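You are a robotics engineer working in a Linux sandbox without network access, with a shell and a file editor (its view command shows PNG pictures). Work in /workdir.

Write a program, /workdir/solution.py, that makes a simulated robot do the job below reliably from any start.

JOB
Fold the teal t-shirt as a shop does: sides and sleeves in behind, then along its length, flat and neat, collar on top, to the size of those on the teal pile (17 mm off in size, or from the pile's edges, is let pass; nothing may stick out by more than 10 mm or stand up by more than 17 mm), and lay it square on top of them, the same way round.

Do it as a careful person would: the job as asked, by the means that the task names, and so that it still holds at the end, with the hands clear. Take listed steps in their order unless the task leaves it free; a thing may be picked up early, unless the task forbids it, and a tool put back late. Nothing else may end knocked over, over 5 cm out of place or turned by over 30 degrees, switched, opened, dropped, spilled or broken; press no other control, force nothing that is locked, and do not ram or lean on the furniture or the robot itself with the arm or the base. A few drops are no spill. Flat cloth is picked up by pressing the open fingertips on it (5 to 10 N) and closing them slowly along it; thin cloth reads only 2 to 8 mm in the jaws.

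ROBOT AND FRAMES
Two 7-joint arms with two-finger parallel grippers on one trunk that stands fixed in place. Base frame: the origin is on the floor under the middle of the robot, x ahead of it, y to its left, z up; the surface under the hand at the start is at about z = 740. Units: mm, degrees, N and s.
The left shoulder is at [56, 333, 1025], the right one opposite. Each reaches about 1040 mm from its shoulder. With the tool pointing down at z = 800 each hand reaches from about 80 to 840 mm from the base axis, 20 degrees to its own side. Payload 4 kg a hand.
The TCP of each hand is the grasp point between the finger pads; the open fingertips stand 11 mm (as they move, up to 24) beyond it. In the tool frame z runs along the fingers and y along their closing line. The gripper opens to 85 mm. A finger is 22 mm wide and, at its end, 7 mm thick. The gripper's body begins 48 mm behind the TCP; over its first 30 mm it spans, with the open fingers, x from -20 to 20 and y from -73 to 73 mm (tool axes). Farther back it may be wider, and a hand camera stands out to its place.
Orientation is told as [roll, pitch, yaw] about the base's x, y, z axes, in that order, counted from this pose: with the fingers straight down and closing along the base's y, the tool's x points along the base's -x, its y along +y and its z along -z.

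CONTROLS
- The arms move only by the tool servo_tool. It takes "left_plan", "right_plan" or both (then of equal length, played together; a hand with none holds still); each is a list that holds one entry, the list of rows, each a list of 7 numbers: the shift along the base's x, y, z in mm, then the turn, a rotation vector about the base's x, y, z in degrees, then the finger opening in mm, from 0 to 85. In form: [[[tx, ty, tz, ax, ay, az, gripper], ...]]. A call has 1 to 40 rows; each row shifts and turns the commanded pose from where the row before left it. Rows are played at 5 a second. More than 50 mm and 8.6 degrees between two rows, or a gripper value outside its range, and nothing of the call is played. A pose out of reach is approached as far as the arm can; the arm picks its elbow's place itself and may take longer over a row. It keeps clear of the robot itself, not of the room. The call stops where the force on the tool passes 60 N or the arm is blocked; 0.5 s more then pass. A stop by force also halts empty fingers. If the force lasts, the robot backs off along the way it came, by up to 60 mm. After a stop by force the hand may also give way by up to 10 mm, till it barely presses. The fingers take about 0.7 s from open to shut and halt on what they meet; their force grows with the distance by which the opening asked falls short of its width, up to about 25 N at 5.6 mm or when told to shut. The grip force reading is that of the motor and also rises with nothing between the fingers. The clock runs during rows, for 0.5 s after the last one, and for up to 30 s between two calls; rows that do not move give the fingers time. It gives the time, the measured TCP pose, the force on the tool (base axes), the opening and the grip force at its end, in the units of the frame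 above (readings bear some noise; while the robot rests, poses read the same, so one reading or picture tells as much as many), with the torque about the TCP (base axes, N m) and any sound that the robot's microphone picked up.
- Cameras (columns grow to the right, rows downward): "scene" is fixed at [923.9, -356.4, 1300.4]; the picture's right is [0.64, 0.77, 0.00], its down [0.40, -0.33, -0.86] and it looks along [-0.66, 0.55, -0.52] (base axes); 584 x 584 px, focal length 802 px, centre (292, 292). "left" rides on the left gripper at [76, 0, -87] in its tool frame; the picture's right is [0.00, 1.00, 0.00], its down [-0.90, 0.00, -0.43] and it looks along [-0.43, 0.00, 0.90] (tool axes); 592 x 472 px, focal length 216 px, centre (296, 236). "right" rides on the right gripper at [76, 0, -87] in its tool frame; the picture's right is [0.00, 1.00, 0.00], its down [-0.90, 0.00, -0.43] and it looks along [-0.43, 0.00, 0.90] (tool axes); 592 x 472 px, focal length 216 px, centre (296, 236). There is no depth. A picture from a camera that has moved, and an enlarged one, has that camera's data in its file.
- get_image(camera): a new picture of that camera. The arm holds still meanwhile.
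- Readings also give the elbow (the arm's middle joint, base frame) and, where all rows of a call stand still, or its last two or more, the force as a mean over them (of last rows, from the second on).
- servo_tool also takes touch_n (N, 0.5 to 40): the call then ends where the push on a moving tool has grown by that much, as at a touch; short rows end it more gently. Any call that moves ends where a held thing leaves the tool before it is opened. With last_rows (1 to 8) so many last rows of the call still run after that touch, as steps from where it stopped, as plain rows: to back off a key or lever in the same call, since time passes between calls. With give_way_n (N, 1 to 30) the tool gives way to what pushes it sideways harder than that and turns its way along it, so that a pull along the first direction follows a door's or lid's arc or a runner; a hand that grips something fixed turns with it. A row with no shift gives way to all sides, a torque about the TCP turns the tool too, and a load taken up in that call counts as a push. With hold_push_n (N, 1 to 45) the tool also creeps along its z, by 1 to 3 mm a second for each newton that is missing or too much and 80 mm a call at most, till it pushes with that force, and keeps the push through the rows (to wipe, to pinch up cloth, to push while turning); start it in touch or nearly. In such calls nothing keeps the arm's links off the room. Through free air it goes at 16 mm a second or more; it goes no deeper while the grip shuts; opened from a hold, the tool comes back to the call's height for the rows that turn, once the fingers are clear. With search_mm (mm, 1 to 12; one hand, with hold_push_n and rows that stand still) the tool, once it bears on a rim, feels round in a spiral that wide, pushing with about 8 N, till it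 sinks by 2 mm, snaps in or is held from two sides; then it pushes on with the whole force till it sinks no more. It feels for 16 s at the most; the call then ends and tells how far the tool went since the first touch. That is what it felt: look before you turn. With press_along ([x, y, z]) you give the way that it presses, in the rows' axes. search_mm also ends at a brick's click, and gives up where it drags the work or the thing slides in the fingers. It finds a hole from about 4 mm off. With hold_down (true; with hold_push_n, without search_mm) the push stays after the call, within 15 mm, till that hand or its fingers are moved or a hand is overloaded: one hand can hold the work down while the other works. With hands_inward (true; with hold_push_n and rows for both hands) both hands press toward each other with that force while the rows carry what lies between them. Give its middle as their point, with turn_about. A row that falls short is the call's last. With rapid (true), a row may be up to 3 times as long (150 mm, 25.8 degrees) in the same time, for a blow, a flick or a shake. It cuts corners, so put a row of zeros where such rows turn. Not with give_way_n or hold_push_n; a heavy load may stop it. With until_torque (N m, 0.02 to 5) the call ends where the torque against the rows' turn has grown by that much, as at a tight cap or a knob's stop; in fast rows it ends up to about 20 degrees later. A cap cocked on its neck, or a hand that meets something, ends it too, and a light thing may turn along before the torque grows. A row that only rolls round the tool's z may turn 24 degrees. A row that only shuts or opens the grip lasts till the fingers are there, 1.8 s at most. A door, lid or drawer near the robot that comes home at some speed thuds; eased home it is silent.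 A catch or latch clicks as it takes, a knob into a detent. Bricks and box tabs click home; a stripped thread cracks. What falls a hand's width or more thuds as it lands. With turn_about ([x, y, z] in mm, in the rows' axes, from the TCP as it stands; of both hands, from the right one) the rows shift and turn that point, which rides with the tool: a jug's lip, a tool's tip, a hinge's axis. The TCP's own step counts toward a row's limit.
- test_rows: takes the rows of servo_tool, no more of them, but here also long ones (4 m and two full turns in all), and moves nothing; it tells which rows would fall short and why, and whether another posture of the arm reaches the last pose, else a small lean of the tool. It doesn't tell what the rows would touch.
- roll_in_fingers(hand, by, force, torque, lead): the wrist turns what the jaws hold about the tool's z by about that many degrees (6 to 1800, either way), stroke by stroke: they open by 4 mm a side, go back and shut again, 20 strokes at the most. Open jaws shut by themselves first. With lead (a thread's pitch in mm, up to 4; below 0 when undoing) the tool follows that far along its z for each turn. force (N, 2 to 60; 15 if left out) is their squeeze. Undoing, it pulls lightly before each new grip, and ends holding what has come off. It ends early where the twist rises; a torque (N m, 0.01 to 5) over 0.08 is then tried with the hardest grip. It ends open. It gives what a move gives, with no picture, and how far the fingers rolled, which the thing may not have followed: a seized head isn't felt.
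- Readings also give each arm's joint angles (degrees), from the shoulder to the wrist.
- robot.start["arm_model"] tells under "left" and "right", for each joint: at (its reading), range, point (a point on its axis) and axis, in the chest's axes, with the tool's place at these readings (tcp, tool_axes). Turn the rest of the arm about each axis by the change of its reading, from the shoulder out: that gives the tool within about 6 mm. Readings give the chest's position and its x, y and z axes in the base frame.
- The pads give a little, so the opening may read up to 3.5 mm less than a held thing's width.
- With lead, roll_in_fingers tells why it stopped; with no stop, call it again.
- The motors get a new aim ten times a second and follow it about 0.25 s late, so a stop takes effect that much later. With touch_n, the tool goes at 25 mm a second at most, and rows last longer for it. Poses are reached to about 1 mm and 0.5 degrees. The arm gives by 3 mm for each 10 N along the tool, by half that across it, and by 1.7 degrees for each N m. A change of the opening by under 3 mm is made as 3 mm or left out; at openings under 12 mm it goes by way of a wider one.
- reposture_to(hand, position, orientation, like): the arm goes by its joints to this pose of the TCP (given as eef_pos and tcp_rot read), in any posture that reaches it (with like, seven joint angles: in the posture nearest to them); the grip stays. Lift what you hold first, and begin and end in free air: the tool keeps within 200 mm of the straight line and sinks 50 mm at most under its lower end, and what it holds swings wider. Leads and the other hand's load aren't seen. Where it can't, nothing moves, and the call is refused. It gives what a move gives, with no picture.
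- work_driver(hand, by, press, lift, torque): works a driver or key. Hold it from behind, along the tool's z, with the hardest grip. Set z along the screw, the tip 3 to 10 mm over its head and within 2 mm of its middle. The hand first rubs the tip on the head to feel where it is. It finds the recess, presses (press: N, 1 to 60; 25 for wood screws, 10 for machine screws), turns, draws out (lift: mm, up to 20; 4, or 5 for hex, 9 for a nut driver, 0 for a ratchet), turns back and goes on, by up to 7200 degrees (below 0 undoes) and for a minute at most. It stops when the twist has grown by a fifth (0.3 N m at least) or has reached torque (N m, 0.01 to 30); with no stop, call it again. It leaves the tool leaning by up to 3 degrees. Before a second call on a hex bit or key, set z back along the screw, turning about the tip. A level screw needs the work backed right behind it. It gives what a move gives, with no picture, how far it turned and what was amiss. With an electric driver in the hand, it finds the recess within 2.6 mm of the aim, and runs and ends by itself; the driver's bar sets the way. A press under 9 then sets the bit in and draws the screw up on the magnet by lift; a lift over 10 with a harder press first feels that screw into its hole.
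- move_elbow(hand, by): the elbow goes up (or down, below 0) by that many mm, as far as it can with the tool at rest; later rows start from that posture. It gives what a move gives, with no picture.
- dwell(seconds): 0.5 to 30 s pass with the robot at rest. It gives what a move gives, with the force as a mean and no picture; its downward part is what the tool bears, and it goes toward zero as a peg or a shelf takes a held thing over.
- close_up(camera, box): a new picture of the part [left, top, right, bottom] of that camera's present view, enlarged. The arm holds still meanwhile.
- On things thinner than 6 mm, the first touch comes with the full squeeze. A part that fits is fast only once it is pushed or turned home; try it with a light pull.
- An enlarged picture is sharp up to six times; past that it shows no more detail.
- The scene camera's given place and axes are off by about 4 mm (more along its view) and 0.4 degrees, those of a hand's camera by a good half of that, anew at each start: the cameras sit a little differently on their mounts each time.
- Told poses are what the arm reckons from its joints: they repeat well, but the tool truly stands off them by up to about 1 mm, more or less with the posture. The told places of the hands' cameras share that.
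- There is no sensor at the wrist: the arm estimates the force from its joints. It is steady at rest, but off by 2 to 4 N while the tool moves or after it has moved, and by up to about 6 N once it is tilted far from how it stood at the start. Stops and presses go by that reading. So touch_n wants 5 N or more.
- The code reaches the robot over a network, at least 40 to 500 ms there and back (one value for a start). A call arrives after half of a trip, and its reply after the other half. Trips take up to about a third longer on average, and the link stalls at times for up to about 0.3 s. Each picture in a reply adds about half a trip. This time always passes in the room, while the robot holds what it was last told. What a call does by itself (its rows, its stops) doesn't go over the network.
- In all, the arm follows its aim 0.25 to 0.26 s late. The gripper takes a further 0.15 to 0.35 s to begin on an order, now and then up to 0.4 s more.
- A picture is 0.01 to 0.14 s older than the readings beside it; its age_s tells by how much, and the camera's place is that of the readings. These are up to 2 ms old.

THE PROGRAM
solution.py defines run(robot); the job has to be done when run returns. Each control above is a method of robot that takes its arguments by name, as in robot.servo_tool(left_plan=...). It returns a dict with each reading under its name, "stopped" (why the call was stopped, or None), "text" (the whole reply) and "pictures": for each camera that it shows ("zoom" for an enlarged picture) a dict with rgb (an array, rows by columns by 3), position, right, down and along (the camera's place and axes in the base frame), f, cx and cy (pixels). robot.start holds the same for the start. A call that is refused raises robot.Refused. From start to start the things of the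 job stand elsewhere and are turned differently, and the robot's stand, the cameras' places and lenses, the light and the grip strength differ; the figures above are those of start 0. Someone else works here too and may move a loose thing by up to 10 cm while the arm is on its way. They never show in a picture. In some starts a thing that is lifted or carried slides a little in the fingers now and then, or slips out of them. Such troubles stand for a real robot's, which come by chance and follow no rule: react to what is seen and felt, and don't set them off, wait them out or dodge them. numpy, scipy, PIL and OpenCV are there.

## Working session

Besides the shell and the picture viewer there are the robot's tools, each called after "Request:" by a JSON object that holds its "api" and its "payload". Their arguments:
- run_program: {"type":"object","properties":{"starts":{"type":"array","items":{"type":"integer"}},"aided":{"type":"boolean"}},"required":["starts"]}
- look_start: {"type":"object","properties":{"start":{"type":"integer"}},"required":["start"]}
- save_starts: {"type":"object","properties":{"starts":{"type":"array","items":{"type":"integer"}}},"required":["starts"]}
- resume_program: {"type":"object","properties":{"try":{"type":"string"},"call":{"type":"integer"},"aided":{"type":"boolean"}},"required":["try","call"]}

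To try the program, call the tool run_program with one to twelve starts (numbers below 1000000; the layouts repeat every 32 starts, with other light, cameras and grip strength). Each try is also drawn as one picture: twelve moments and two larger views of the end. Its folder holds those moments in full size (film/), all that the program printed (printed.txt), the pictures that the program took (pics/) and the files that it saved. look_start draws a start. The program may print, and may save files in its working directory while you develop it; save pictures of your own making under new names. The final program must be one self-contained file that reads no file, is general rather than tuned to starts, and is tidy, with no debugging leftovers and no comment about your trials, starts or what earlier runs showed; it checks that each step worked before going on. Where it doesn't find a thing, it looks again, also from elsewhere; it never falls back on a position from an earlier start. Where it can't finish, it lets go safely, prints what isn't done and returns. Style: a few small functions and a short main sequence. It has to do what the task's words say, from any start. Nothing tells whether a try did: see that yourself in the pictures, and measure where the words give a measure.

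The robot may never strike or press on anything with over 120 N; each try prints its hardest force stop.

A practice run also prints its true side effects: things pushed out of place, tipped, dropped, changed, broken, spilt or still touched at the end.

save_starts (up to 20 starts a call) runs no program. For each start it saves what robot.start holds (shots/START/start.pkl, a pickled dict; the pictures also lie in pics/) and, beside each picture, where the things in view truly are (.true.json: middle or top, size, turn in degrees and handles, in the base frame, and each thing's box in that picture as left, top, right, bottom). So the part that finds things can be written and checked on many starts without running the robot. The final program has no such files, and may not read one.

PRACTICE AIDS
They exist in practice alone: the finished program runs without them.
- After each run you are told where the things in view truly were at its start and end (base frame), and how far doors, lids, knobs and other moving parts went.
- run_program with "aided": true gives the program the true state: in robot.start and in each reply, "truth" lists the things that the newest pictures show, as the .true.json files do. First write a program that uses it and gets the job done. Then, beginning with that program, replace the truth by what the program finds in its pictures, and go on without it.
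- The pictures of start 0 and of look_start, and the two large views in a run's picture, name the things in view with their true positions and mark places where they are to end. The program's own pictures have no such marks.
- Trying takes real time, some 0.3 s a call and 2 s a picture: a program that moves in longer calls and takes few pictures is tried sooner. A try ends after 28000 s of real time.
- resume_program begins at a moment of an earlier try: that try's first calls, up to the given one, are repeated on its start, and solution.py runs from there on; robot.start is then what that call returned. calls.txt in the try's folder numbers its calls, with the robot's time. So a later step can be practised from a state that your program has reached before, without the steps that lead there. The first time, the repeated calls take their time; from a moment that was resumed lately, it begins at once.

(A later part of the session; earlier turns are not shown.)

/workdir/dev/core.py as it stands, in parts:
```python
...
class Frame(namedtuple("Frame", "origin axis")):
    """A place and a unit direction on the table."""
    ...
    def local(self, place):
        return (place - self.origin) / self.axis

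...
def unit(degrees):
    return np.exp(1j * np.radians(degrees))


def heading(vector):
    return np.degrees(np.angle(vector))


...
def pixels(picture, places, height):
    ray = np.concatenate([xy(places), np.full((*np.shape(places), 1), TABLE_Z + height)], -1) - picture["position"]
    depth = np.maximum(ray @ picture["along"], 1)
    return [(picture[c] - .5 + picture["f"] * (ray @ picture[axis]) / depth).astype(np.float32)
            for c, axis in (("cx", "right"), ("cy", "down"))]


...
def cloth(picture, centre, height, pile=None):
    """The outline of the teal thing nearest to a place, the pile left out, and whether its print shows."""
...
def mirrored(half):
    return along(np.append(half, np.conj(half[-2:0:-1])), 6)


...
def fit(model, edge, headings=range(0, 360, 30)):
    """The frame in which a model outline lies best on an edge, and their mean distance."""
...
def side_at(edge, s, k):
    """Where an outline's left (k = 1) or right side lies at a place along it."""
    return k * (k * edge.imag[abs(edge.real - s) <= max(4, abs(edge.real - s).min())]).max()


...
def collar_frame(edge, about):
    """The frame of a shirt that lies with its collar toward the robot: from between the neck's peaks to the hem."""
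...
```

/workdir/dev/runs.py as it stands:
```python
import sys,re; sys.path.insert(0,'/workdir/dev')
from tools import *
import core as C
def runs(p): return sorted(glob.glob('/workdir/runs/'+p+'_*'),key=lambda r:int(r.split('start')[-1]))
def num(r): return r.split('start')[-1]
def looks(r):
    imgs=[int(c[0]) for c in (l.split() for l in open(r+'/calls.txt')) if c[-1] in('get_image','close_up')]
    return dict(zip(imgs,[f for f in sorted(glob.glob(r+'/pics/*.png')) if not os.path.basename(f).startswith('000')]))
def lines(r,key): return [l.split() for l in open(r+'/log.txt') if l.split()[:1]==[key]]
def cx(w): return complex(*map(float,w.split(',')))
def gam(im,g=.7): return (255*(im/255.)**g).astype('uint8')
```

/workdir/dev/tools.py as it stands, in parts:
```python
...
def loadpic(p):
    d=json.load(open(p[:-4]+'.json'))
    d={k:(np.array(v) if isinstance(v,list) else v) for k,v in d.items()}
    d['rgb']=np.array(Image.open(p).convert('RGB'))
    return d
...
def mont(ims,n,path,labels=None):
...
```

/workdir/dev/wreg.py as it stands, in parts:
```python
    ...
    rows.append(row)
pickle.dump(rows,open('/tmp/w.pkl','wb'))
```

View /tmp/o.jpg

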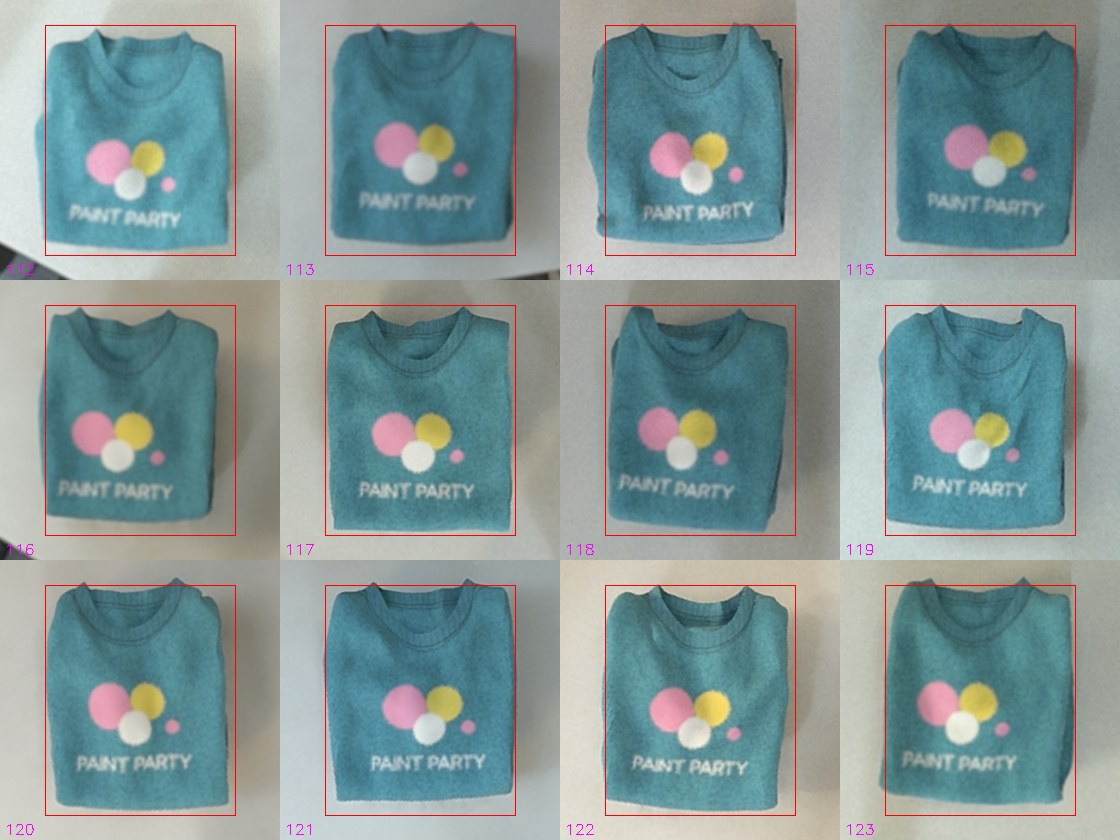

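```bash
cd /workdir/dev; cat > cal.py <<'P'
from runs import *
import ast,itertools
R={(r['t'],r['n']):r for r in pickle.load(open('/tmp/w.pkl','rb')) if r['t']!='027'}
D=[]
for (t,n),row in R.items():
    r=f'/workdir/runs/{t}_start{n}'; L=looks(r)
    F=[l for l in open(r+'/log.txt') if l.split()[:1]==['FIND'] and l.split()[5]=='z5']
    pl=lines(r,'pile')[0]; pile=C.Frame(cx(pl[1]),C.unit(float(pl[2]))); es=[]
    for l in F[-2:]:
        w=l.split(); 
        if '[[' not in l: continue
        T=np.array(ast.literal_eval(l[l.index('[['):l.index(']]')+2]),float); fr=C.Frame(cx(w[3]),C.unit(float(w[4][1:])))
        q=fr.local(C.cloth(loadpic(L[int(w[1])]),fr.origin,4,pile)[0]); tr=fr.local(T[:,0]+.5+1j*(T[:,1]+.5*np.sign(T[:,1])))
        # neck middle and hem corners
        cf=C.collar_frame(q+225,C.Frame(0,1)); hem=[C.side_at(q,x.real-8,k) for x,k in ((tr[:2][tr[:2].imag.argmax()],1),(tr[:2][tr[:2].imag.argmin()],-1))]
        es.append((tr[:2].imag.mean()-np.mean(hem),tr[4].imag-cf.origin.imag))
    if not es: continue
    row['eh'],row['en']=np.mean(es,0); row['es']=es; D.append(row)
print(len(D),np.std([[r['eh'],r['en']] for r in D],0),np.corrcoef([r['eh'] for r in D],[r['en'] for r in D])[0,1])
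for r in D: r['Rn']=np.mean(r['R'][:3]); r['Rf']=np.mean(r['R'][4:]); r['sl']=r['ext']-r['body']; r['e']=(r['eh']+r['en'])/2
K='e eh en cuff cs hem body body2 sh ext exs ar sl'.split()
for name,sl in (('near',slice(0,3)),('far',slice(4,6)),('all',slice(0,6))):
  y=np.array([np.mean(r['L'][sl])+np.mean(r['R'][sl]) for r in D]); print(name,y.mean().round(1),y.std().round(1))
  for n in (1,2,3):
        res=[]
        for c in itertools.combinations(K,n):
            A=np.array([[1]+[x[k]-np.mean([q[k] for q in D]) for k in c] for x in D]); b=np.linalg.lstsq(A,y,rcond=None)[0]
            H=A@np.linalg.pinv(A); loo=(y-A@b)/(1-np.diag(H)); res.append((np.sqrt((loo**2).mean()).round(2),c,b.round(2)))
        print('  ',*min(res,key=lambda r:r[0]))
pickle.dump(D,open('/tmp/cal.pkl','wb'))
P
python3 cal.py
```

```text
63 [4.22398243 3.72436583] 0.060051628492390444
near -2.6 5.1
   5.19 ('sl',) [-2.65  0.07]
   5.22 ('cuff', 'sl') [-2.65 -0.09  0.16]
   5.24 ('cuff', 'ext', 'ar') [-2.65 -0.21  0.32 -0.47]
far 0.2 4.4
   3.9 ('body2',) [ 0.24 -0.36]
   3.85 ('eh', 'body2') [ 0.24 -0.22 -0.34]
   3.85 ('eh', 'body2', 'ext') [ 0.24 -0.25 -0.36  0.04]
all -1.3 4.5
   4.44 ('body',) [-1.34 -0.18]
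   4.43 ('cuff', 'sl') [-1.34 -0.15  0.2 ]
   4.45 ('eh', 'cuff', 'sl') [-1.34 -0.18 -0.13  0.19]
```

```bash
cd /workdir/dev; python3 - <<'P'
from runs import *
def view(c,fr,Z,R,N):
    k=np.linspace(R,-R,2*N); im=cv2.remap(c['rgb'],*C.pixels(c,fr(k[:,None]+1j*k),Z),cv2.INTER_CUBIC)
    return cv2.resize(gam(im,.7),(N,N),interpolation=cv2.INTER_AREA)
out=[]
for r in ('036_start114','035_start108','035_start101'):
    r='/workdir/runs/'+r
    fs=[f for f in sorted(glob.glob(r+'/pics/*.png')) if '/000_' not in f]; zi=[i for i,f in enumerate(fs) if 'zoom' in f]
    J=[json.load(open(f[:-4]+'.json')) for f in fs]
    rs=[i for i in range(zi[0]-1) if 'right' in fs[i] and J[i]['position'][2]>1150]
    P=[]
    for i in rs[-2:]:
        p=loadpic(fs[i]); c=complex(*p['position'][:2]); e,_=C.cloth(p,c,53); pile,err=C.fit(C.mirrored(C.FOLDED),e[abs(e-c)<200]); P.append(pile)
        print(r[-3:],np.round(pile.origin),round(C.heading(pile.axis),1),round(err,1),end=' | '); out.append(view(p,pile,53,150,260))
    out.append(view(loadpic(fs[zi[-2]]),pile,75,150,260))
    p=loadpic(fs[-1]); out.append(view(p,P[0],75,150,260)); print()
mont(out,4,'/tmp/o.jpg')
P
grep -h -A8 "> push_pile" ../runs/032_start18/log.txt | sed 's/ j-*[0-9]*,[-0-9]*,[-0-9]*//g' | cut -c1-110 | grep -v "^>" | head -20
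```

```text
114 (634-623j) 2.4 1.7 | 114 (618-439j) 6.0 1.4 | 
108 (560-657j) 31.9 1.0 | 108 (504-577j) 34.4 1.0 | 
101 (556-580j) 21.6 1.2 | 101 (534-538j) 23.9 1.1 | 
66[186|1810] R 639,-759,10,93,t9 F-1,-2,0 g85.2/0 
67[191|1828] R 629,-576,8,93,t0 F-0,-1,-0 g85.2/0 
68[193|1830] R 630,-574,181,93,t0 F0,-2,-1 g85.2/0 
69[196|1835] L 498,333,290,-0,t9 F-2,-1,-0 g85.2/0 R 564,-445,319,-0,t9 F1,-1,1 g85.2/0 
  FIND 70 right 624,-444 h-0 z53 face True s -117..102 t -92..95 [[724, 39, 751], [722, -32, 754], [660, 31, 7
pile 617,-445 6.2
71[199|1842] L 562,13,330,0,t9 F-1,-0,-1 g85.2/0 R 498,-333,289,-0,t9 F1,-2,-1 g85.2/0 
--
129[293|2976] R 602,-310,9,96,t25 F1,-2,-3 g85.2/0 
130[298|3044] R 620,-495,9,96,t25 F-1,-2,-1 g85.2/0 
131[300|3046] R 623,-493,181,96,t25 F-0,-2,-1 g85.2/0 
132[303|3049] L 498,332,290,0,t9 F-1,1,-1 g85.2/0 R 577,-624,289,-0,t9 F-1,-2,-0 g85.2/0 
  RESULT 133 F 639,-623 3.0 [[717, -585, 812], [719, -658, 814], [654, -601, 808], [586, -568, 811], [737, -60
NOTE F -118..105 94/91 97/93 96/92 max 98/95 pile+3+0 z838
134[305|3052] L 498,333,290,0,t9 F-2,0,-1 g85.2/0 R 576,-624,319,0,t9 F0,-0,-0 g85.2/0 
```

View /tmp/o.jpg

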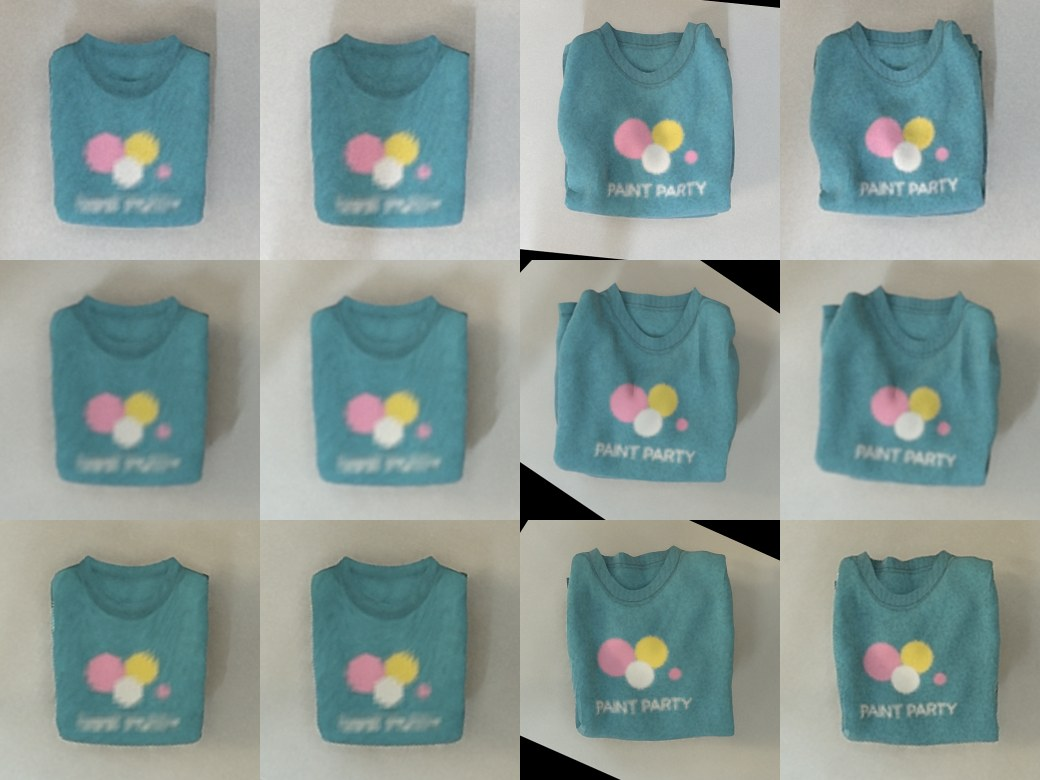

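```bash
cd /workdir; cmp solution.py dev/core.py && echo same; wc -l solution.py; sed -n 1,330p solution.py
```

```text
same
929 solution.py
"""Fold the teal t-shirt as a shop does and lay it square on the pile.

Places on the table are complex numbers x + iy (base frame, mm); heights count from the table top.
In a frame's own terms a place is s + it: s along its axis, t to the left of it.
"""
from collections import namedtuple
from contextlib import suppress

import cv2
import numpy as np
from scipy.spatial import cKDTree
from scipy.spatial.transform import Rotation as Rot

HANDS = ("left", "right")
OTHER = {"left": "right", "right": "left"}
SIGN = {"left": 1, "right": -1}
SHOULDER = {"left": 58 + 333j, "right": 58 - 333j}
SHOULDER_Z, UPPER_ARM, FOREARM, HAND, REACH = 1025, 421, 314, 309, 950
TABLE_Z, PILE_HEIGHT = 740, 62
OPEN = 85
LENGTH, WIDTH, THICKNESS = 229, 189, 21  # of a shirt on the pile
STRIP = 172  # between the side folds, which widen later

# Half outlines: of the collar, of the open shirt, and of a shirt on the pile.
COLLAR = [-16, -12 + 28j, 49j, -12 + 62j, -27 + 95j, -36 + 113j]
SHIRT = [-203, -217 + 49j, -180 + 122j, -115 + 215j, -32 + 195j, -35 + 158j, 217 + 148j, 217]
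FOLDED = [97, 100 + 28j, 108 + 49j, 96 + 61j, 87 + 86j, 70 + 90j, -60 + 85j, -104 + 81j, -109 + 50j, -110]

# Where the stacked shirt is pressed flat, with the fingers so far apart and with that force.
PATS = [(55, 85, 20), (20, 85, 20), (-15, 85, 20), (20, 30, 20), (-15 + 28j, 60, 20), (38 + 28j, 60, 16), (38 - 28j, 60, 16),
        (-48, 85, 16), (-78, 85, 10)]

# Where a hand pinches, the heading of its camera's side, its lean, and the way from which one finger sweeps in.
Grip = namedtuple("Grip", "place side lean out", defaults=[0])


class Trouble(Exception):
    """A step did not work."""


class Frame(namedtuple("Frame", "origin axis")):
    """A place and a unit direction on the table."""

    def __call__(self, local):
        return self.origin + self.axis * local

    def local(self, place):
        return (place - self.origin) / self.axis

    def at(self, local, toward=1):
        return Frame(self(local), self.axis * toward / abs(toward))


def unit(degrees):
    return np.exp(1j * np.radians(degrees))


def heading(vector):
    return np.degrees(np.angle(vector))


def wrap(degrees):
    return (degrees + 180) % 360 - 180


def xy(places):
    return np.stack([np.real(places), np.imag(places)], -1)


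# ---------------------------------------------------------------- arms
# A pose: x, y and height of the fingertips, heading of the camera's side, lean (x, y), opening.

def tool_turn(side, lean):
    return Rot.from_rotvec([lean.imag, -lean.real, 0], degrees=True) * Rot.from_euler("z", side + 180, degrees=True)


def tcp(pose):
    """The TCP's position and turn at a pose."""
    turn = tool_turn(pose[3], complex(*pose[4:6]))
    x, y, z = turn.apply(np.diag([-1, 1, -1]))
    length = np.interp(pose[6], [20, 40, 60, 85], [24.2, 22.5, 18.7, 10.7])
    drop = -z[2] * length + 11 * abs(x[2]) + (pose[6] / 2 + 7) * abs(y[2])
    tip = z * length - x * 11 * np.clip(4 * x[2], -1, 1)
    return np.array([pose[0] - tip[0], pose[1] - tip[1], TABLE_Z + pose[2] + drop]), turn


def strain(hand, pose):
    """How far a pose lies outside the arm's easy range; 0 within it."""
    position, turn = tcp(pose)
    fingers = turn.apply([0, 0, -1])
    wrist = position - HAND * fingers - [*xy(SHOULDER[hand]), SHOULDER_Z]
    d = np.linalg.norm(wrist)
    if not 290 < d < 700:
        return max(d - 700, 290 - d) + 1
    along = (UPPER_ARM ** 2 - FOREARM ** 2 + d * d) / (2 * d)
    up = np.array([0, 0, 1]) - wrist * wrist[2] / d ** 2
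    elbow = wrist * along / d + up / np.linalg.norm(up) * np.sqrt(UPPER_ARM ** 2 - along ** 2)
    return max(0, np.degrees(np.arccos((wrist - elbow) @ fingers / FOREARM)) - 106)


def pose(hand, place, height, opening, side, lean=0, level=False):
    """The reachable pose nearest to the wished lean. If level, it leans only across the jaws' closing line."""
    way = unit(side if level else heading(place - SHOULDER[hand]))
    leans = lean + np.array(sorted(range(-60, 90, 3), key=abs)) * way
    return min((np.array([*xy(place), height, side, *xy(lean), opening]) for lean in leans if abs(lean) < 88),
               key=lambda p: strain(hand, p))


def rows_along(poses):
    steps = [tcp(p) for p in poses]
    return np.array([[*(b[0] - a[0]), *(b[1] * a[1].inv()).as_rotvec(degrees=True), poses[-1][6]]
                     for a, b in zip(steps, steps[1:])])


def leg(start, goal, step):
    """The hands' poses and rows from a start to a goal, a pair for each row."""
    for count in range(1, 200):
        poses = np.linspace(start, goal, count + 1)
        rows = np.stack([rows_along(one) for one in poses.swapaxes(0, 1)], 1)
        if np.linalg.norm(rows[..., :3], axis=-1).max() < step and np.linalg.norm(rows[..., 3:6], axis=-1).max() < 8.4:
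            return list(zip(poses[1:], rows))


class Arms:
    """The robot with its newest readings."""

    def __init__(self, robot):
        self.robot, self.state = robot, dict(robot.start)
        self.opening = {h: min(self.state[h + "_finger_gap"], OPEN) for h in HANDS}

    def call(self, tool, **arguments):
        try:
            reply = getattr(self.robot, tool)(**arguments)
        except self.robot.Refused as refusal:
            raise Trouble(f"{tool} was refused: {refusal}") from refusal
        self.state.update(reply)
        return reply

    def play(self, rows, **options):
        """Play rows; tell why they were stopped, if so."""
        self.opening.update({h: r[-1][6] for h, r in rows.items()})
        plans = {h + "_plan": [np.array(r, float).tolist()] for h, r in rows.items()}
        return self.call("servo_tool", **plans, **options)["stopped"]

    def here(self, hand):
        """The hand's present pose; its heading counts on past half a turn, as the wrist does."""
        position = np.array(self.state[hand + "_eef_pos"])
        turn = Rot.from_euler("xyz", self.state[hand + "_tcp_rot"], degrees=True)
        fingers = turn.apply([0, 0, -1])
        lean = unit(heading(complex(*fingers[:2]))) * np.degrees(np.arccos(np.clip(-fingers[2], -1, 1)))
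        side = heading(complex(*(tool_turn(-180, lean).inv() * turn).apply([-1, 0, 0])[:2]))
        about = heading(complex(*position[:2]) - SHOULDER[hand]) - SIGN[hand] * self.state[hand + "_joint angles"][6]
        result = np.array([0, 0, 0, about + wrap(side - about), *xy(lean), self.opening[hand]])
        result[:3] = position - tcp(result)[0]
        return result

    def place(self, hand):
        return complex(*self.here(hand)[:2])

    def half_span(self):
        return abs(self.place("left") - self.place("right")) / 2

    def holds(self, hand):
        return self.opening[hand] == 0 and self.state[hand + "_finger_gap"] > .6

    def move(self, *goals, step=45, **options):
        """Take the hands together through goals, each a pose for every hand; after a hitch go on from where they are."""
        hands, goals = list(goals[0]), [np.array(list(goal.values())) for goal in goals]
        for _ in range(5):
            goals = [np.array([self.here(h) for h in hands]), *goals]
            poses, rows = map(np.array, zip(*(row for a, b in zip(goals, goals[1:]) for row in leg(a, b, step))))
            stopped = self.play(dict(zip(hands, rows[:40].swapaxes(0, 1))), **options)
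            if stopped and "touch_n" in options:
                return
            if stopped and "left the tool" not in stopped:
                raise Trouble(stopped)
            off = abs(poses[:40] - [self.here(h) for h in hands])[..., :4].max((1, 2))
            done = len(off) if off[-1] < 7 else off.argmin() + 1
            if done == len(poses) and off[-1] < 7:
                return
            if done < 40 and not stopped:
                self.raise_elbows(hands)
            poses[..., 6] = rows[..., 6]
            goals = poses[min(done, len(poses) - 1):]
        raise Trouble("a hand does not reach its place")

    def lifted(self, hands, by):
        return {h: self.here(h) + [0, 0, by, 0, 0, 0, 0] for h in hands}

    def raise_elbows(self, hands):
        """Bring elbows that have swung aside back up, clear of the other arm and of the room."""
        for hand in hands:
            arm = Frame(SHOULDER[hand], unit(heading(self.place(hand) - SHOULDER[hand])))
            if abs(arm.local(complex(*self.state[hand + "_elbow"][:2])).imag) > 45:
                self.call("move_elbow", hand=hand, by=150)

    def straighten(self, hand, goal):
        """Bring a hand to a pose in free air with its elbow up and no joint wound far, unless it is so."""
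        way, k = heading(complex(*goal[:2]) - SHOULDER[hand]), SIGN[hand]
        like = np.array([-k * way, 20, 0, 80, 0, 75, k * (way - goal[3])])
        if abs(self.here(hand) - goal)[:4].max() > 7 or abs(like - self.state[hand + "_joint angles"])[[0, 2]].max() > 35:
            position, turn = tcp(goal)
            self.call("reposture_to", hand=hand, position=position.tolist(),
                      orientation=turn.as_euler("xyz", degrees=True).tolist(), like=like.tolist())

    def picture(self, hand):
        return self.call("get_image", camera=hand)["pictures"][hand]


# ---------------------------------------------------------------- pictures

def pixels(picture, places, height):
    ray = np.concatenate([xy(places), np.full((*np.shape(places), 1), TABLE_Z + height)], -1) - picture["position"]
    depth = np.maximum(ray @ picture["along"], 1)
    return [(picture[c] - .5 + picture["f"] * (ray @ picture[axis]) / depth).astype(np.float32)
            for c, axis in (("cx", "right"), ("cy", "down"))]


def blurred(image, by=.6):
    return cv2.GaussianBlur(image.astype(np.float32), (0, 0), by)


def colours(picture, places, height):
    """The colours seen at a grid of places; black where the fingers or the picture's rim hide them."""
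    rgb = blurred(picture["rgb"])
    rgb[262:, :222] = rgb[262:, 370:] = rgb[370:] = 0
    return cv2.remap(rgb, *pixels(picture, places, height), cv2.INTER_LINEAR)


def grid(centre, half, pitch):
    steps = np.arange(-half, half + 1, pitch)
    return centre + steps[:, None] + 1j * steps


def inks(rgb):
    """Masks of the teal cloth and of its pink and yellow print, with the table taken as grey."""
    light = rgb.sum(-1)
    table = np.median(rgb[light >= np.percentile(light[light > 0], 55)], axis=0)
    r, g, b = np.moveaxis(rgb / table + .01, -1, 0)
    teal = (2 * r < .68 * (g + b)) & (g > .75 * b) & (g > .15)
    pink = (r > 1.25 * g) & (b > 1.08 * g) & (r > .4)
    yellow = (g > 1.45 * b) & (r > g) & (r > .5)
    return teal, pink | yellow


def contours(mask):
    mask = cv2.morphologyEx(mask.astype(np.uint8), cv2.MORPH_OPEN, np.ones((3, 3)))
    found = cv2.findContours(mask, cv2.RETR_EXTERNAL, cv2.CHAIN_APPROX_NONE)[0]
    return sorted((c for c in found if cv2.contourArea(c) > 2500), key=cv2.contourArea, reverse=True)


def cloth(picture, centre, height, pile=None):
    """The outline of the teal thing nearest to a place, the pile left out, and whether its print shows."""
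    places = grid(centre, 390, 1.5)
    teal, ink = inks(colours(picture, places, height))
    if pile:
        hidden = np.zeros(picture["rgb"].shape[:2], np.uint8)
        rim = np.vstack([np.stack(pixels(picture, pile(mirrored(FOLDED) * 1.13), z), -1) for z in (0, PILE_HEIGHT)])
        cv2.fillConvexPoly(hidden, cv2.convexHull(rim.round().astype(np.int32)), 1)
        teal &= cv2.remap(hidden, *pixels(picture, places, height), cv2.INTER_NEAREST) == 0
    found = contours(teal)
    if not found:
        raise Trouble("no teal cloth is in view")
    nearest = max(found, key=lambda c: cv2.pointPolygonTest(c, (len(places) / 2,) * 2, True))
    inside = cv2.fillConvexPoly(np.zeros(teal.shape, np.uint8), cv2.convexHull(nearest), 1) > 0
    mask = (teal | (blurred(ink & inside, 10) > .02)) & inside
    mask = cv2.morphologyEx(mask.astype(np.uint8), cv2.MORPH_CLOSE, cv2.getStructuringElement(cv2.MORPH_ELLIPSE, (11, 11)))
    columns, rows = contours(mask)[0][:, 0].T
    return places[rows, columns], (ink & inside).sum() > 200


def teal_things(pictures):
    """The middles of the teal things on the table, from right to left."""
    places, things = grid(500, 900, 5), []
    for picture in pictures:
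        teal = inks(colours(picture, places, 40))[0].astype(np.uint8)
        mask = cv2.morphologyEx(cv2.medianBlur(teal, 3), cv2.MORPH_CLOSE, np.ones((11, 11)))
        depth = 5 * cv2.distanceTransform(mask, cv2.DIST_L2, 5)
        while True:
            for place in things:
                depth[abs(places - place) < 170] = 0
            if depth.max() < 35:
                break
            things.append(places.flat[depth.argmax()])
    return sorted(things[:2], key=np.imag)


def strongest_border(pictures, origin, headings, half, distances):
    """The straight border, bright to dark as seen from the origin, as a frame that points across it."""
    best = (-1, None)
    for angle in headings:
        places = origin + unit(angle) * (distances[:, None] + 1j * np.linspace(-half, half, 41))
        drops = []
        for picture in pictures:
            light = colours(picture, places, 0).mean(-1)
            drops.append(np.clip(np.log((light[:-3] + 5) / (light[3:] + 5)), -.5, .5) * (light[3:] > 0))
        score = np.max(drops, 0).mean(1)
        border = Frame(origin + unit(angle) * distances[score.argmax() + 2], unit(angle))
        best = max(best, (score.max(), border), key=lambda b: b[0])
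    return best[1]


def weave(picture):
    """The fine pattern of a picture, at an even contrast."""
    light = picture["rgb"].mean(-1)
    fine = blurred(light, 1.2) - blurred(light, 4)
    return fine / np.sqrt(blurred(fine ** 2, 4) + 1e-6)


def relief(pictures, places, heights):
    """For a grid of places, the heights at which two pictures show the same weave; 0 where they do not."""
    weaves = [weave(picture) for picture in pictures]
    match = np.array([blurred(np.prod([cv2.remap(w, *pixels(p, places, z), cv2.INTER_LINEAR) for w, p in zip(weaves, pictures)], 0), 6)
                      for z in heights])
    found = np.where(match.max(0) > .35, heights[match.argmax(0)], 0)
    return cv2.morphologyEx(found.astype(np.uint8), cv2.MORPH_OPEN, np.ones((7, 7)))


def held_cloth(picture):
    """The mask of the teal cloth that a hand's camera sees round its shut fingers."""
    teal = inks(blurred(picture["rgb"])[:320])[0]
    return cv2.morphologyEx(teal.astype(np.uint8), cv2.MORPH_OPEN, np.ones((3, 3)))


def layer_left_behind(picture, hand):
    """Whether cloth shows beside the outer finger."""
    return held_cloth(picture)[280:, ::SIGN[hand]][:, 230:276].sum() > 25


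def hanging_corner(picture, hand, between, height):
```

```bash
cd /workdir; sed -n 330,660p solution.py
```

```text
def hanging_corner(picture, hand, between, height):
    """How far to the left of a frame between the hands the cloth that hangs down to a height ends on one hand's side."""
    local, k = grid(-175, 135, 1), SIGN[hand]
    seen = cv2.remap(held_cloth(picture), *pixels(picture, between(local), height), cv2.INTER_NEAREST)
    return k * np.max(k * local.imag, where=seen > 0, initial=70)


# ---------------------------------------------------------------- outlines

def along(points, pitch):
    """Evenly spaced points round a polygon."""
    ring = np.append(points, points[0])
    way = np.append(0, np.cumsum(abs(np.diff(ring))))
    return np.interp(np.arange(0, way[-1], pitch), way, ring)


def mirrored(half):
    return along(np.append(half, np.conj(half[-2:0:-1])), 6)


def area(edge):
    return cv2.contourArea(xy(edge).astype(np.float32))


def fit(model, edge, headings=range(0, 360, 30)):
    """The frame in which a model outline lies best on an edge, and their mean distance."""
    tree, best = cKDTree(xy(edge)), (None, np.inf)
    for angle in headings:
        frame = Frame(edge.mean() - unit(angle) * model.mean(), unit(angle))
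        for reach in np.geomspace(80, 6, 45):
            distance, index = tree.query(xy(frame(model)))
            weights = (1 + (distance / reach) ** 2) ** -2
            ours, theirs = np.average(model, weights=weights), np.average(edge[index], weights=weights)
            axis = unit(heading(np.sum(weights * (edge[index] - theirs) * np.conj(model - ours))))
            frame = Frame(theirs - axis * ours, axis)
        best = min(best, (frame, np.minimum(distance, 20).mean()), key=lambda b: b[1])
    return best


def sharpest_corners(edge):
    """Places just inside two sharp corners that lie well apart; of a drawn-out outline, one of them is the farthest."""
    edge = along(edge, 2)
    ahead, behind = (np.roll(edge, k) - edge for k in (-20, 20))
    turn = heading(ahead / -behind)
    turn *= np.sign(turn.sum())
    first = (turn + edge.real * (abs(edge - edge.mean()).max() > 160)).argmax()
    second = np.where(abs(edge - edge[first]) > 130, turn, -180).argmax()
    left_first = sorted((first, second), key=lambda i: -edge[i].imag)
    return [edge[i] + inset * unit(heading(ahead[i] + behind[i])) for i, inset in zip(left_first, (21, 18))]


def extreme(edge, direction):
    return edge[(edge * np.conj(direction)).real.argmax()]


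def side_at(edge, s, k):
    """Where an outline's left (k = 1) or right side lies at a place along it."""
    return k * (k * edge.imag[abs(edge.real - s) <= max(4, abs(edge.real - s).min())]).max()


def end_at(edge, t):
    """Where an outline's far end lies at a place across it."""
    return side_at(1j * np.conj(edge), t, 1)


def width_at(edge, s):
    return side_at(edge, s, 1) - side_at(edge, s, -1)


def middle(edge, s):
    return s + .5j * (side_at(edge, s, 1) + side_at(edge, s, -1))


def far_corner(edge, k):
    """A place just inside an outline's far left (k = 1) or right corner."""
    s = end_at(edge, side_at(edge, extreme(edge, 1 + k * 1j).real - 14, k) - 18 * k) - 14
    return s + 1j * (side_at(edge, s, k) - 10 * k)


def collar_frame(edge, about):
    """The frame of a shirt that lies with its collar toward the robot: from between the neck's peaks to the hem."""
    local = about.local(edge)
    hem = middle(local, local.real.max() - 45)
    body = local[abs(local.imag - hem.imag) < 125]
    line = -np.append(np.conj(COLLAR[:0:-1]), COLLAR)
    model = along(np.append(line, line[-2:0:-1]), 5)
    neck = fit(model, body[body.real < body.real.min() + 45], (-10, 10))[0].origin
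    return about.at(neck, hem - neck)


def strip_frame(edge, about):
    """The frame of a shirt with its sides folded in: from the collar along its middle."""
    local = about.local(edge)
    a, b = (np.mean(span) + 1j * np.median([middle(local, s).imag for s in np.linspace(*span, 9)])
            for span in ((45, 130), (290, 400)))
    line = about.at(a, b - a)
    return line.at(line.local(edge).real.min())


def packet_frame(edge, about):
    """The frame at the middle of a folded shirt."""
    local = about.local(edge)
    a, b = middle(local, local.real.min() + 35), middle(local, local.real.max() - 55)
    line = about.at(a, b - a)
    local = line.local(edge)
    return line.at((local.real.min() + local.real.max()) / 2)


# ---------------------------------------------------------------- looking

def look_pose(hand, view, height):
    return pose(hand, view(-60), height - 110, OPEN, heading(view.axis), 9 * view.axis, True)


def rest_pose(hand):
    return pose(hand, SHOULDER[hand] + 440, 290, OPEN, 0, 9, True)


def look(arms, hand, view, height):
    """A picture from above a frame's origin, with the other hand out of the way."""
    goal = {hand: look_pose(hand, view, height), OTHER[hand]: rest_pose(OTHER[hand])}
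    with suppress(Trouble):
        arms.move(goal)
    for h in goal:
        arms.straighten(h, goal[h])
    return arms.picture(hand)


def find(arms, hand, view, height, level, pile=None):
    """The outline at a level and the print of the teal thing at a frame's origin; looks around if it is not there."""
    for shift in (0, 120j, -120j, -100):
        with suppress(Trouble):
            return cloth(look(arms, hand, view.at(shift), height), view.origin, level, pile)
    raise Trouble("the cloth is not to be found")


def find_pile(arms, place, axis):
    for allowed in (3, 4, 7):
        edge, _ = find(arms, "right", Frame(place, axis), 430, PILE_HEIGHT - 9)
        pile, error = fit(mirrored(FOLDED), edge[abs(edge - place) < 200])
        if error < allowed and abs(pile.origin - place) < 60:
            return pile
        place = pile.origin
    raise Trouble("the pile is not to be found")


def highest_spot(arms, pile):
    """Where the stacked shirt stands up most, and by how much over the thickness of the others."""
    zooms, top = [], PILE_HEIGHT + THICKNESS
    for shift in (45j, -45j):
        u, v = pixels(look(arms, "right", Frame(pile(shift), 1), 400), grid(pile.origin, 150, 300), top)
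        box = np.clip([[u.min(), v.min()], [u.max(), v.max()]], 0, [592, 472]).astype(int).ravel().tolist()
        zooms.append(arms.call("close_up", camera="right", box=box)["pictures"]["zoom"])
    local = grid(0, 72, 1)
    heights = relief(zooms, pile(local), np.arange(PILE_HEIGHT, top + 40))
    return local.flat[blurred(heights, 2).argmax()], int(heights.max()) - top


def work_place(table, left_edge, pile):
    """The frame for the flat shirt: near the table's front edge, beside the pile, with the hem in reach of both hands."""
    base = table.local(0)
    across = max(base.imag, table.local(pile(mirrored(FOLDED))).imag.max() + 255)
    sleeves = table.at(max(25, base.real + 290) + 120 + 1j * min(across, table.local(left_edge).imag - 300))
    for turn in range(0, 12, 2):
        work = sleeves.at(0, unit(-turn)).at(-120)
        if abs(work(435 - 65j) - SHOULDER["right"]) < 865:
            break
    if abs(work(425 + 140j) - SHOULDER["left"]) > REACH:
        raise Trouble("the table has no place that both hands reach")
    return work


def survey(arms):
    """Find a place for the work, the pile and the loose shirt."""
    for reach, turn in ((380, 0), (480, 25)):
        for hand, k in SIGN.items():
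            arms.straighten(hand, pose(hand, reach + 250j * k, 440, OPEN, turn * k, 6 * unit(turn * k), True))
        pictures = [arms.picture(h) for h in ("right", "left")]
        things = teal_things(pictures)
        if len(things) == 2:
            break
    else:
        raise Trouble("the shirt and the pile are not both to be found")
    table = strongest_border(pictures, things[1], np.arange(120, 241.), 350, np.arange(120, 480, 3.)).at(0, -1)
    left = strongest_border(pictures, table(120), [heading(table.axis) + 90], 90, np.arange(200, 900, 3.))
    pile = find_pile(arms, things[0], table.axis)
    return work_place(table, left.origin, pile), pile, things[1]


# ---------------------------------------------------------------- handling cloth

def press(arms, openings, height, force):
    """Lower the fingertips from a height till they bear on the table."""
    for descent in ([(10 - height) / 3] * 3, [], []):
        arms.play({h: [[.02, 0, z, 0, 0, 0, gap] for z in descent + [0] * 7] for h, gap in openings.items()},
                  hold_push_n=force, press_along=[0, 0, -1])
        if all(arms.state[h + "_wrist_force"][2] > force - 2.5 for h in openings):
            return


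def jaw_rows(gaps, out):
    """Rows that take the jaws through these openings while the finger opposite to `out` stays in place."""
    return [[*xy(out * (b - a) / 2 + .02), 0, 0, 0, 0, b] for a, b in zip(gaps, gaps[1:])]


def pinch(arms, grips, height, opening, under=None, force=7):
    """Press the open fingertips on the cloth and shut them along it. One hand may come in under the other's arm."""
    if len(grips) > 1 and abs(grips["left"].place - grips["right"].place) < 100:
        raise Trouble("the grips are too close together")

    def above(hands, z, gap):
        return {h: pose(h, g.place + g.out * gap / 2, z, gap, g.side, g.lean, True) for h, g in grips.items() if h in hands}

    way = [above(grips, z, opening) for z in (height + 100, height + 100, height)]
    if under in grips:
        way[0][under][1] += 300 * SIGN[under]
        way[1][under][2] -= 65
    arms.move(*way)
    empty = list(grips)
    for gap in (opening, opening + 10, opening + 20):
        press(arms, dict.fromkeys(empty, gap), height, force)
        gaps = [*np.linspace(gap, 13, 6), 0, 0, 0, 0] if any(grips[h].out for h in empty) else [gap] + [0] * 5
        arms.play({h: jaw_rows(gaps, grips[h].out) for h in empty}, hold_push_n=force, press_along=[0, 0, -1])
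        arms.play({h: [[0, 0, 12, 0, 0, 0, 0]] for h in empty})
        empty = [h for h in grips if not arms.holds(h)]
        if not empty:
            return
        arms.move(*[above(empty, height, min(gap + 10, OPEN))] * 4)
    raise Trouble("the fingers do not catch the cloth")


def let_go(arms, hands=HANDS):
    """Open the jaws where they are, draw them back off the cloth and lift them."""
    opened = {h: np.append(arms.here(h)[:6], 30) for h in hands}
    back = {h: p + [*tcp(p)[1].apply([0, 0, 35]), 0, 0, 0, 0] for h, p in opened.items()}
    arms.move(*[opened] * 4, back, {h: np.array([*p[:2], opened[h][2] + 110, *p[3:]]) for h, p in back.items()})


def open_outward(arms, outs, opening, wipe=0):
    """Open the outer fingers, smooth the held edges down with the inner ones and lift the hands."""
    gaps = [6, *np.linspace(14, opening, 5), opening]
    rows = {h: jaw_rows(gaps, out) + [[*xy(out * wipe / 3), 3, 0, 0, 0, opening]] * 3 for h, out in outs.items()}
    if arms.play({h: r + [[0, 0, 35, 0, 0, 0, opening]] * 3 for h, r in rows.items()}):
        arms.move(*[arms.lifted(outs, 0)] * 3, arms.lifted(outs, 100))


def set_down(arms):
    """Lower what the hands still hold, let go of it and lift them."""
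    holding = [h for h in HANDS if arms.holds(h)]
    with suppress(Trouble):
        if holding:
            arms.move({h: arms.lifted([h], min(0, 110 - arms.here(h)[2]))[h] for h in holding})
    low = [h for h in HANDS if h in holding or arms.here(h)[2] < 200]
    with suppress(Trouble):
        if low:
            let_go(arms, low)


def pair(frame, s, z, half, tilt=0, inward=0, turn=0, upright=90):
    """Poses of both shut hands, side by side on a frame's axis; the right one leans no more than upright allows."""
    leans = {"left": tilt - 1j * inward, "right": tilt + 1j * min(inward, upright)}
    return {h: pose(h, frame(s + 1j * half * k), z, 0, heading(frame.axis) - turn * k, leans[h] * frame.axis)
            for h, k in SIGN.items()}


def side_grip(frame, place, k, inward=5, turn=0, tilt=10, sweep=0):
    """Jaws astride the left (k = 1) or right side of the cloth."""
    lean, out = tilt - 1j * inward * k, sweep * 1j * k
    return Grip(frame(place), heading(frame.axis) - turn * k, lean * frame.axis, out * frame.axis)


def sideways(frame):
    return {h: 1j * k * frame.axis for h, k in SIGN.items()}


def turned(grips, goals, course):
    """Poses from grips to goals; the course lists the share of the way, the height in ways and the share of the turn."""
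    def between(hand, way, height, turn):
        a, b = grips[hand], goals[hand]
        lean = a.lean + (b.lean - a.lean) * turn - 10 * a.out * np.sin(np.pi * turn)
        return pose(hand, a.place + (b.place - a.place) * way, height * abs(b.place - a.place) + 8 * way, 0,
                    a.side + (b.side - a.side) * turn, lean)

    return [{h: between(h, *point) for h in grips} for point in course]


# ---------------------------------------------------------------- laying the shirt flat

def trail(arms, work, hand):
    """Draw down a shirt that hangs from one hand, so that it lies stretched out toward that hand's side."""
    aside = pair(work, 200, 450, 300, 20)
    way = ((240, 450, 170), (390, 430, -30), (90, 5, 190))
    arms.move(*({**aside, hand: pair(work, s, z, t, 22, 8, 18)[hand]} for s, z, t in way))


def stretch(arms, work, slack, turn):
    """Lift what both hands hold and draw them apart, till it is taut if their grip is firm; tell half their distance."""
    arms.move(arms.lifted(HANDS, 150), pair(work, 240, 450, arms.half_span() - slack, 24, 8, turn))
    if all(map(arms.holds, HANDS)):
        firm = min(arms.state[h + "_gripper_force"] for h in HANDS) > 5.5
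        arms.move(pair(work, 240, 450, 250 if firm else 163, 24, 8, turn), step=5.1, touch_n=5)
    holding = [h for h in HANDS if arms.holds(h)]
    if len(holding) == 2:
        return arms.half_span() - 5
    if holding:
        trail(arms, work, *holding)
    raise Trouble("the shirt slipped from the fingers")


def draw_in(arms, work, grips):
    """Lift the shirt and draw it down toward the robot."""
    pinch(arms, grips, 26, 30)
    half = stretch(arms, work, 0, 18)
    arms.move(*(pair(work, s, z, half, 22, 8, 18) for s, z in ((480, 370), (400, 275), (145, 22), (100, 5))))
    let_go(arms)


def draw_out(arms, work, grips, pile):
    """Lift the shirt and draw it down away from the robot, the right hand clear of the pile."""
    pinch(arms, grips, 22, 36)
    half = stretch(arms, work, 15, 0)
    way = ((-20, 460, 10), (-20, 440, 10), (50, 350, 10), (375, 25, 30), (425, 5, 30))
    upright = np.interp(abs(pile(mirrored(FOLDED)) - work(410 - 1j * (half + 12))).min(), [80, 130], [6, 30])
    arms.move(*(pair(work, s, z, half, 15, inward, 0, upright) for s, z, inward in way))
    let_go(arms)


def heap_grips(work, edge):
    """Grips on the two sharpest corners, with the hands turned clear of each other."""
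    places = dict(zip(HANDS, sorted(sharpest_corners(edge), key=lambda p: -work.local(p).imag)))
    grips = {}
```

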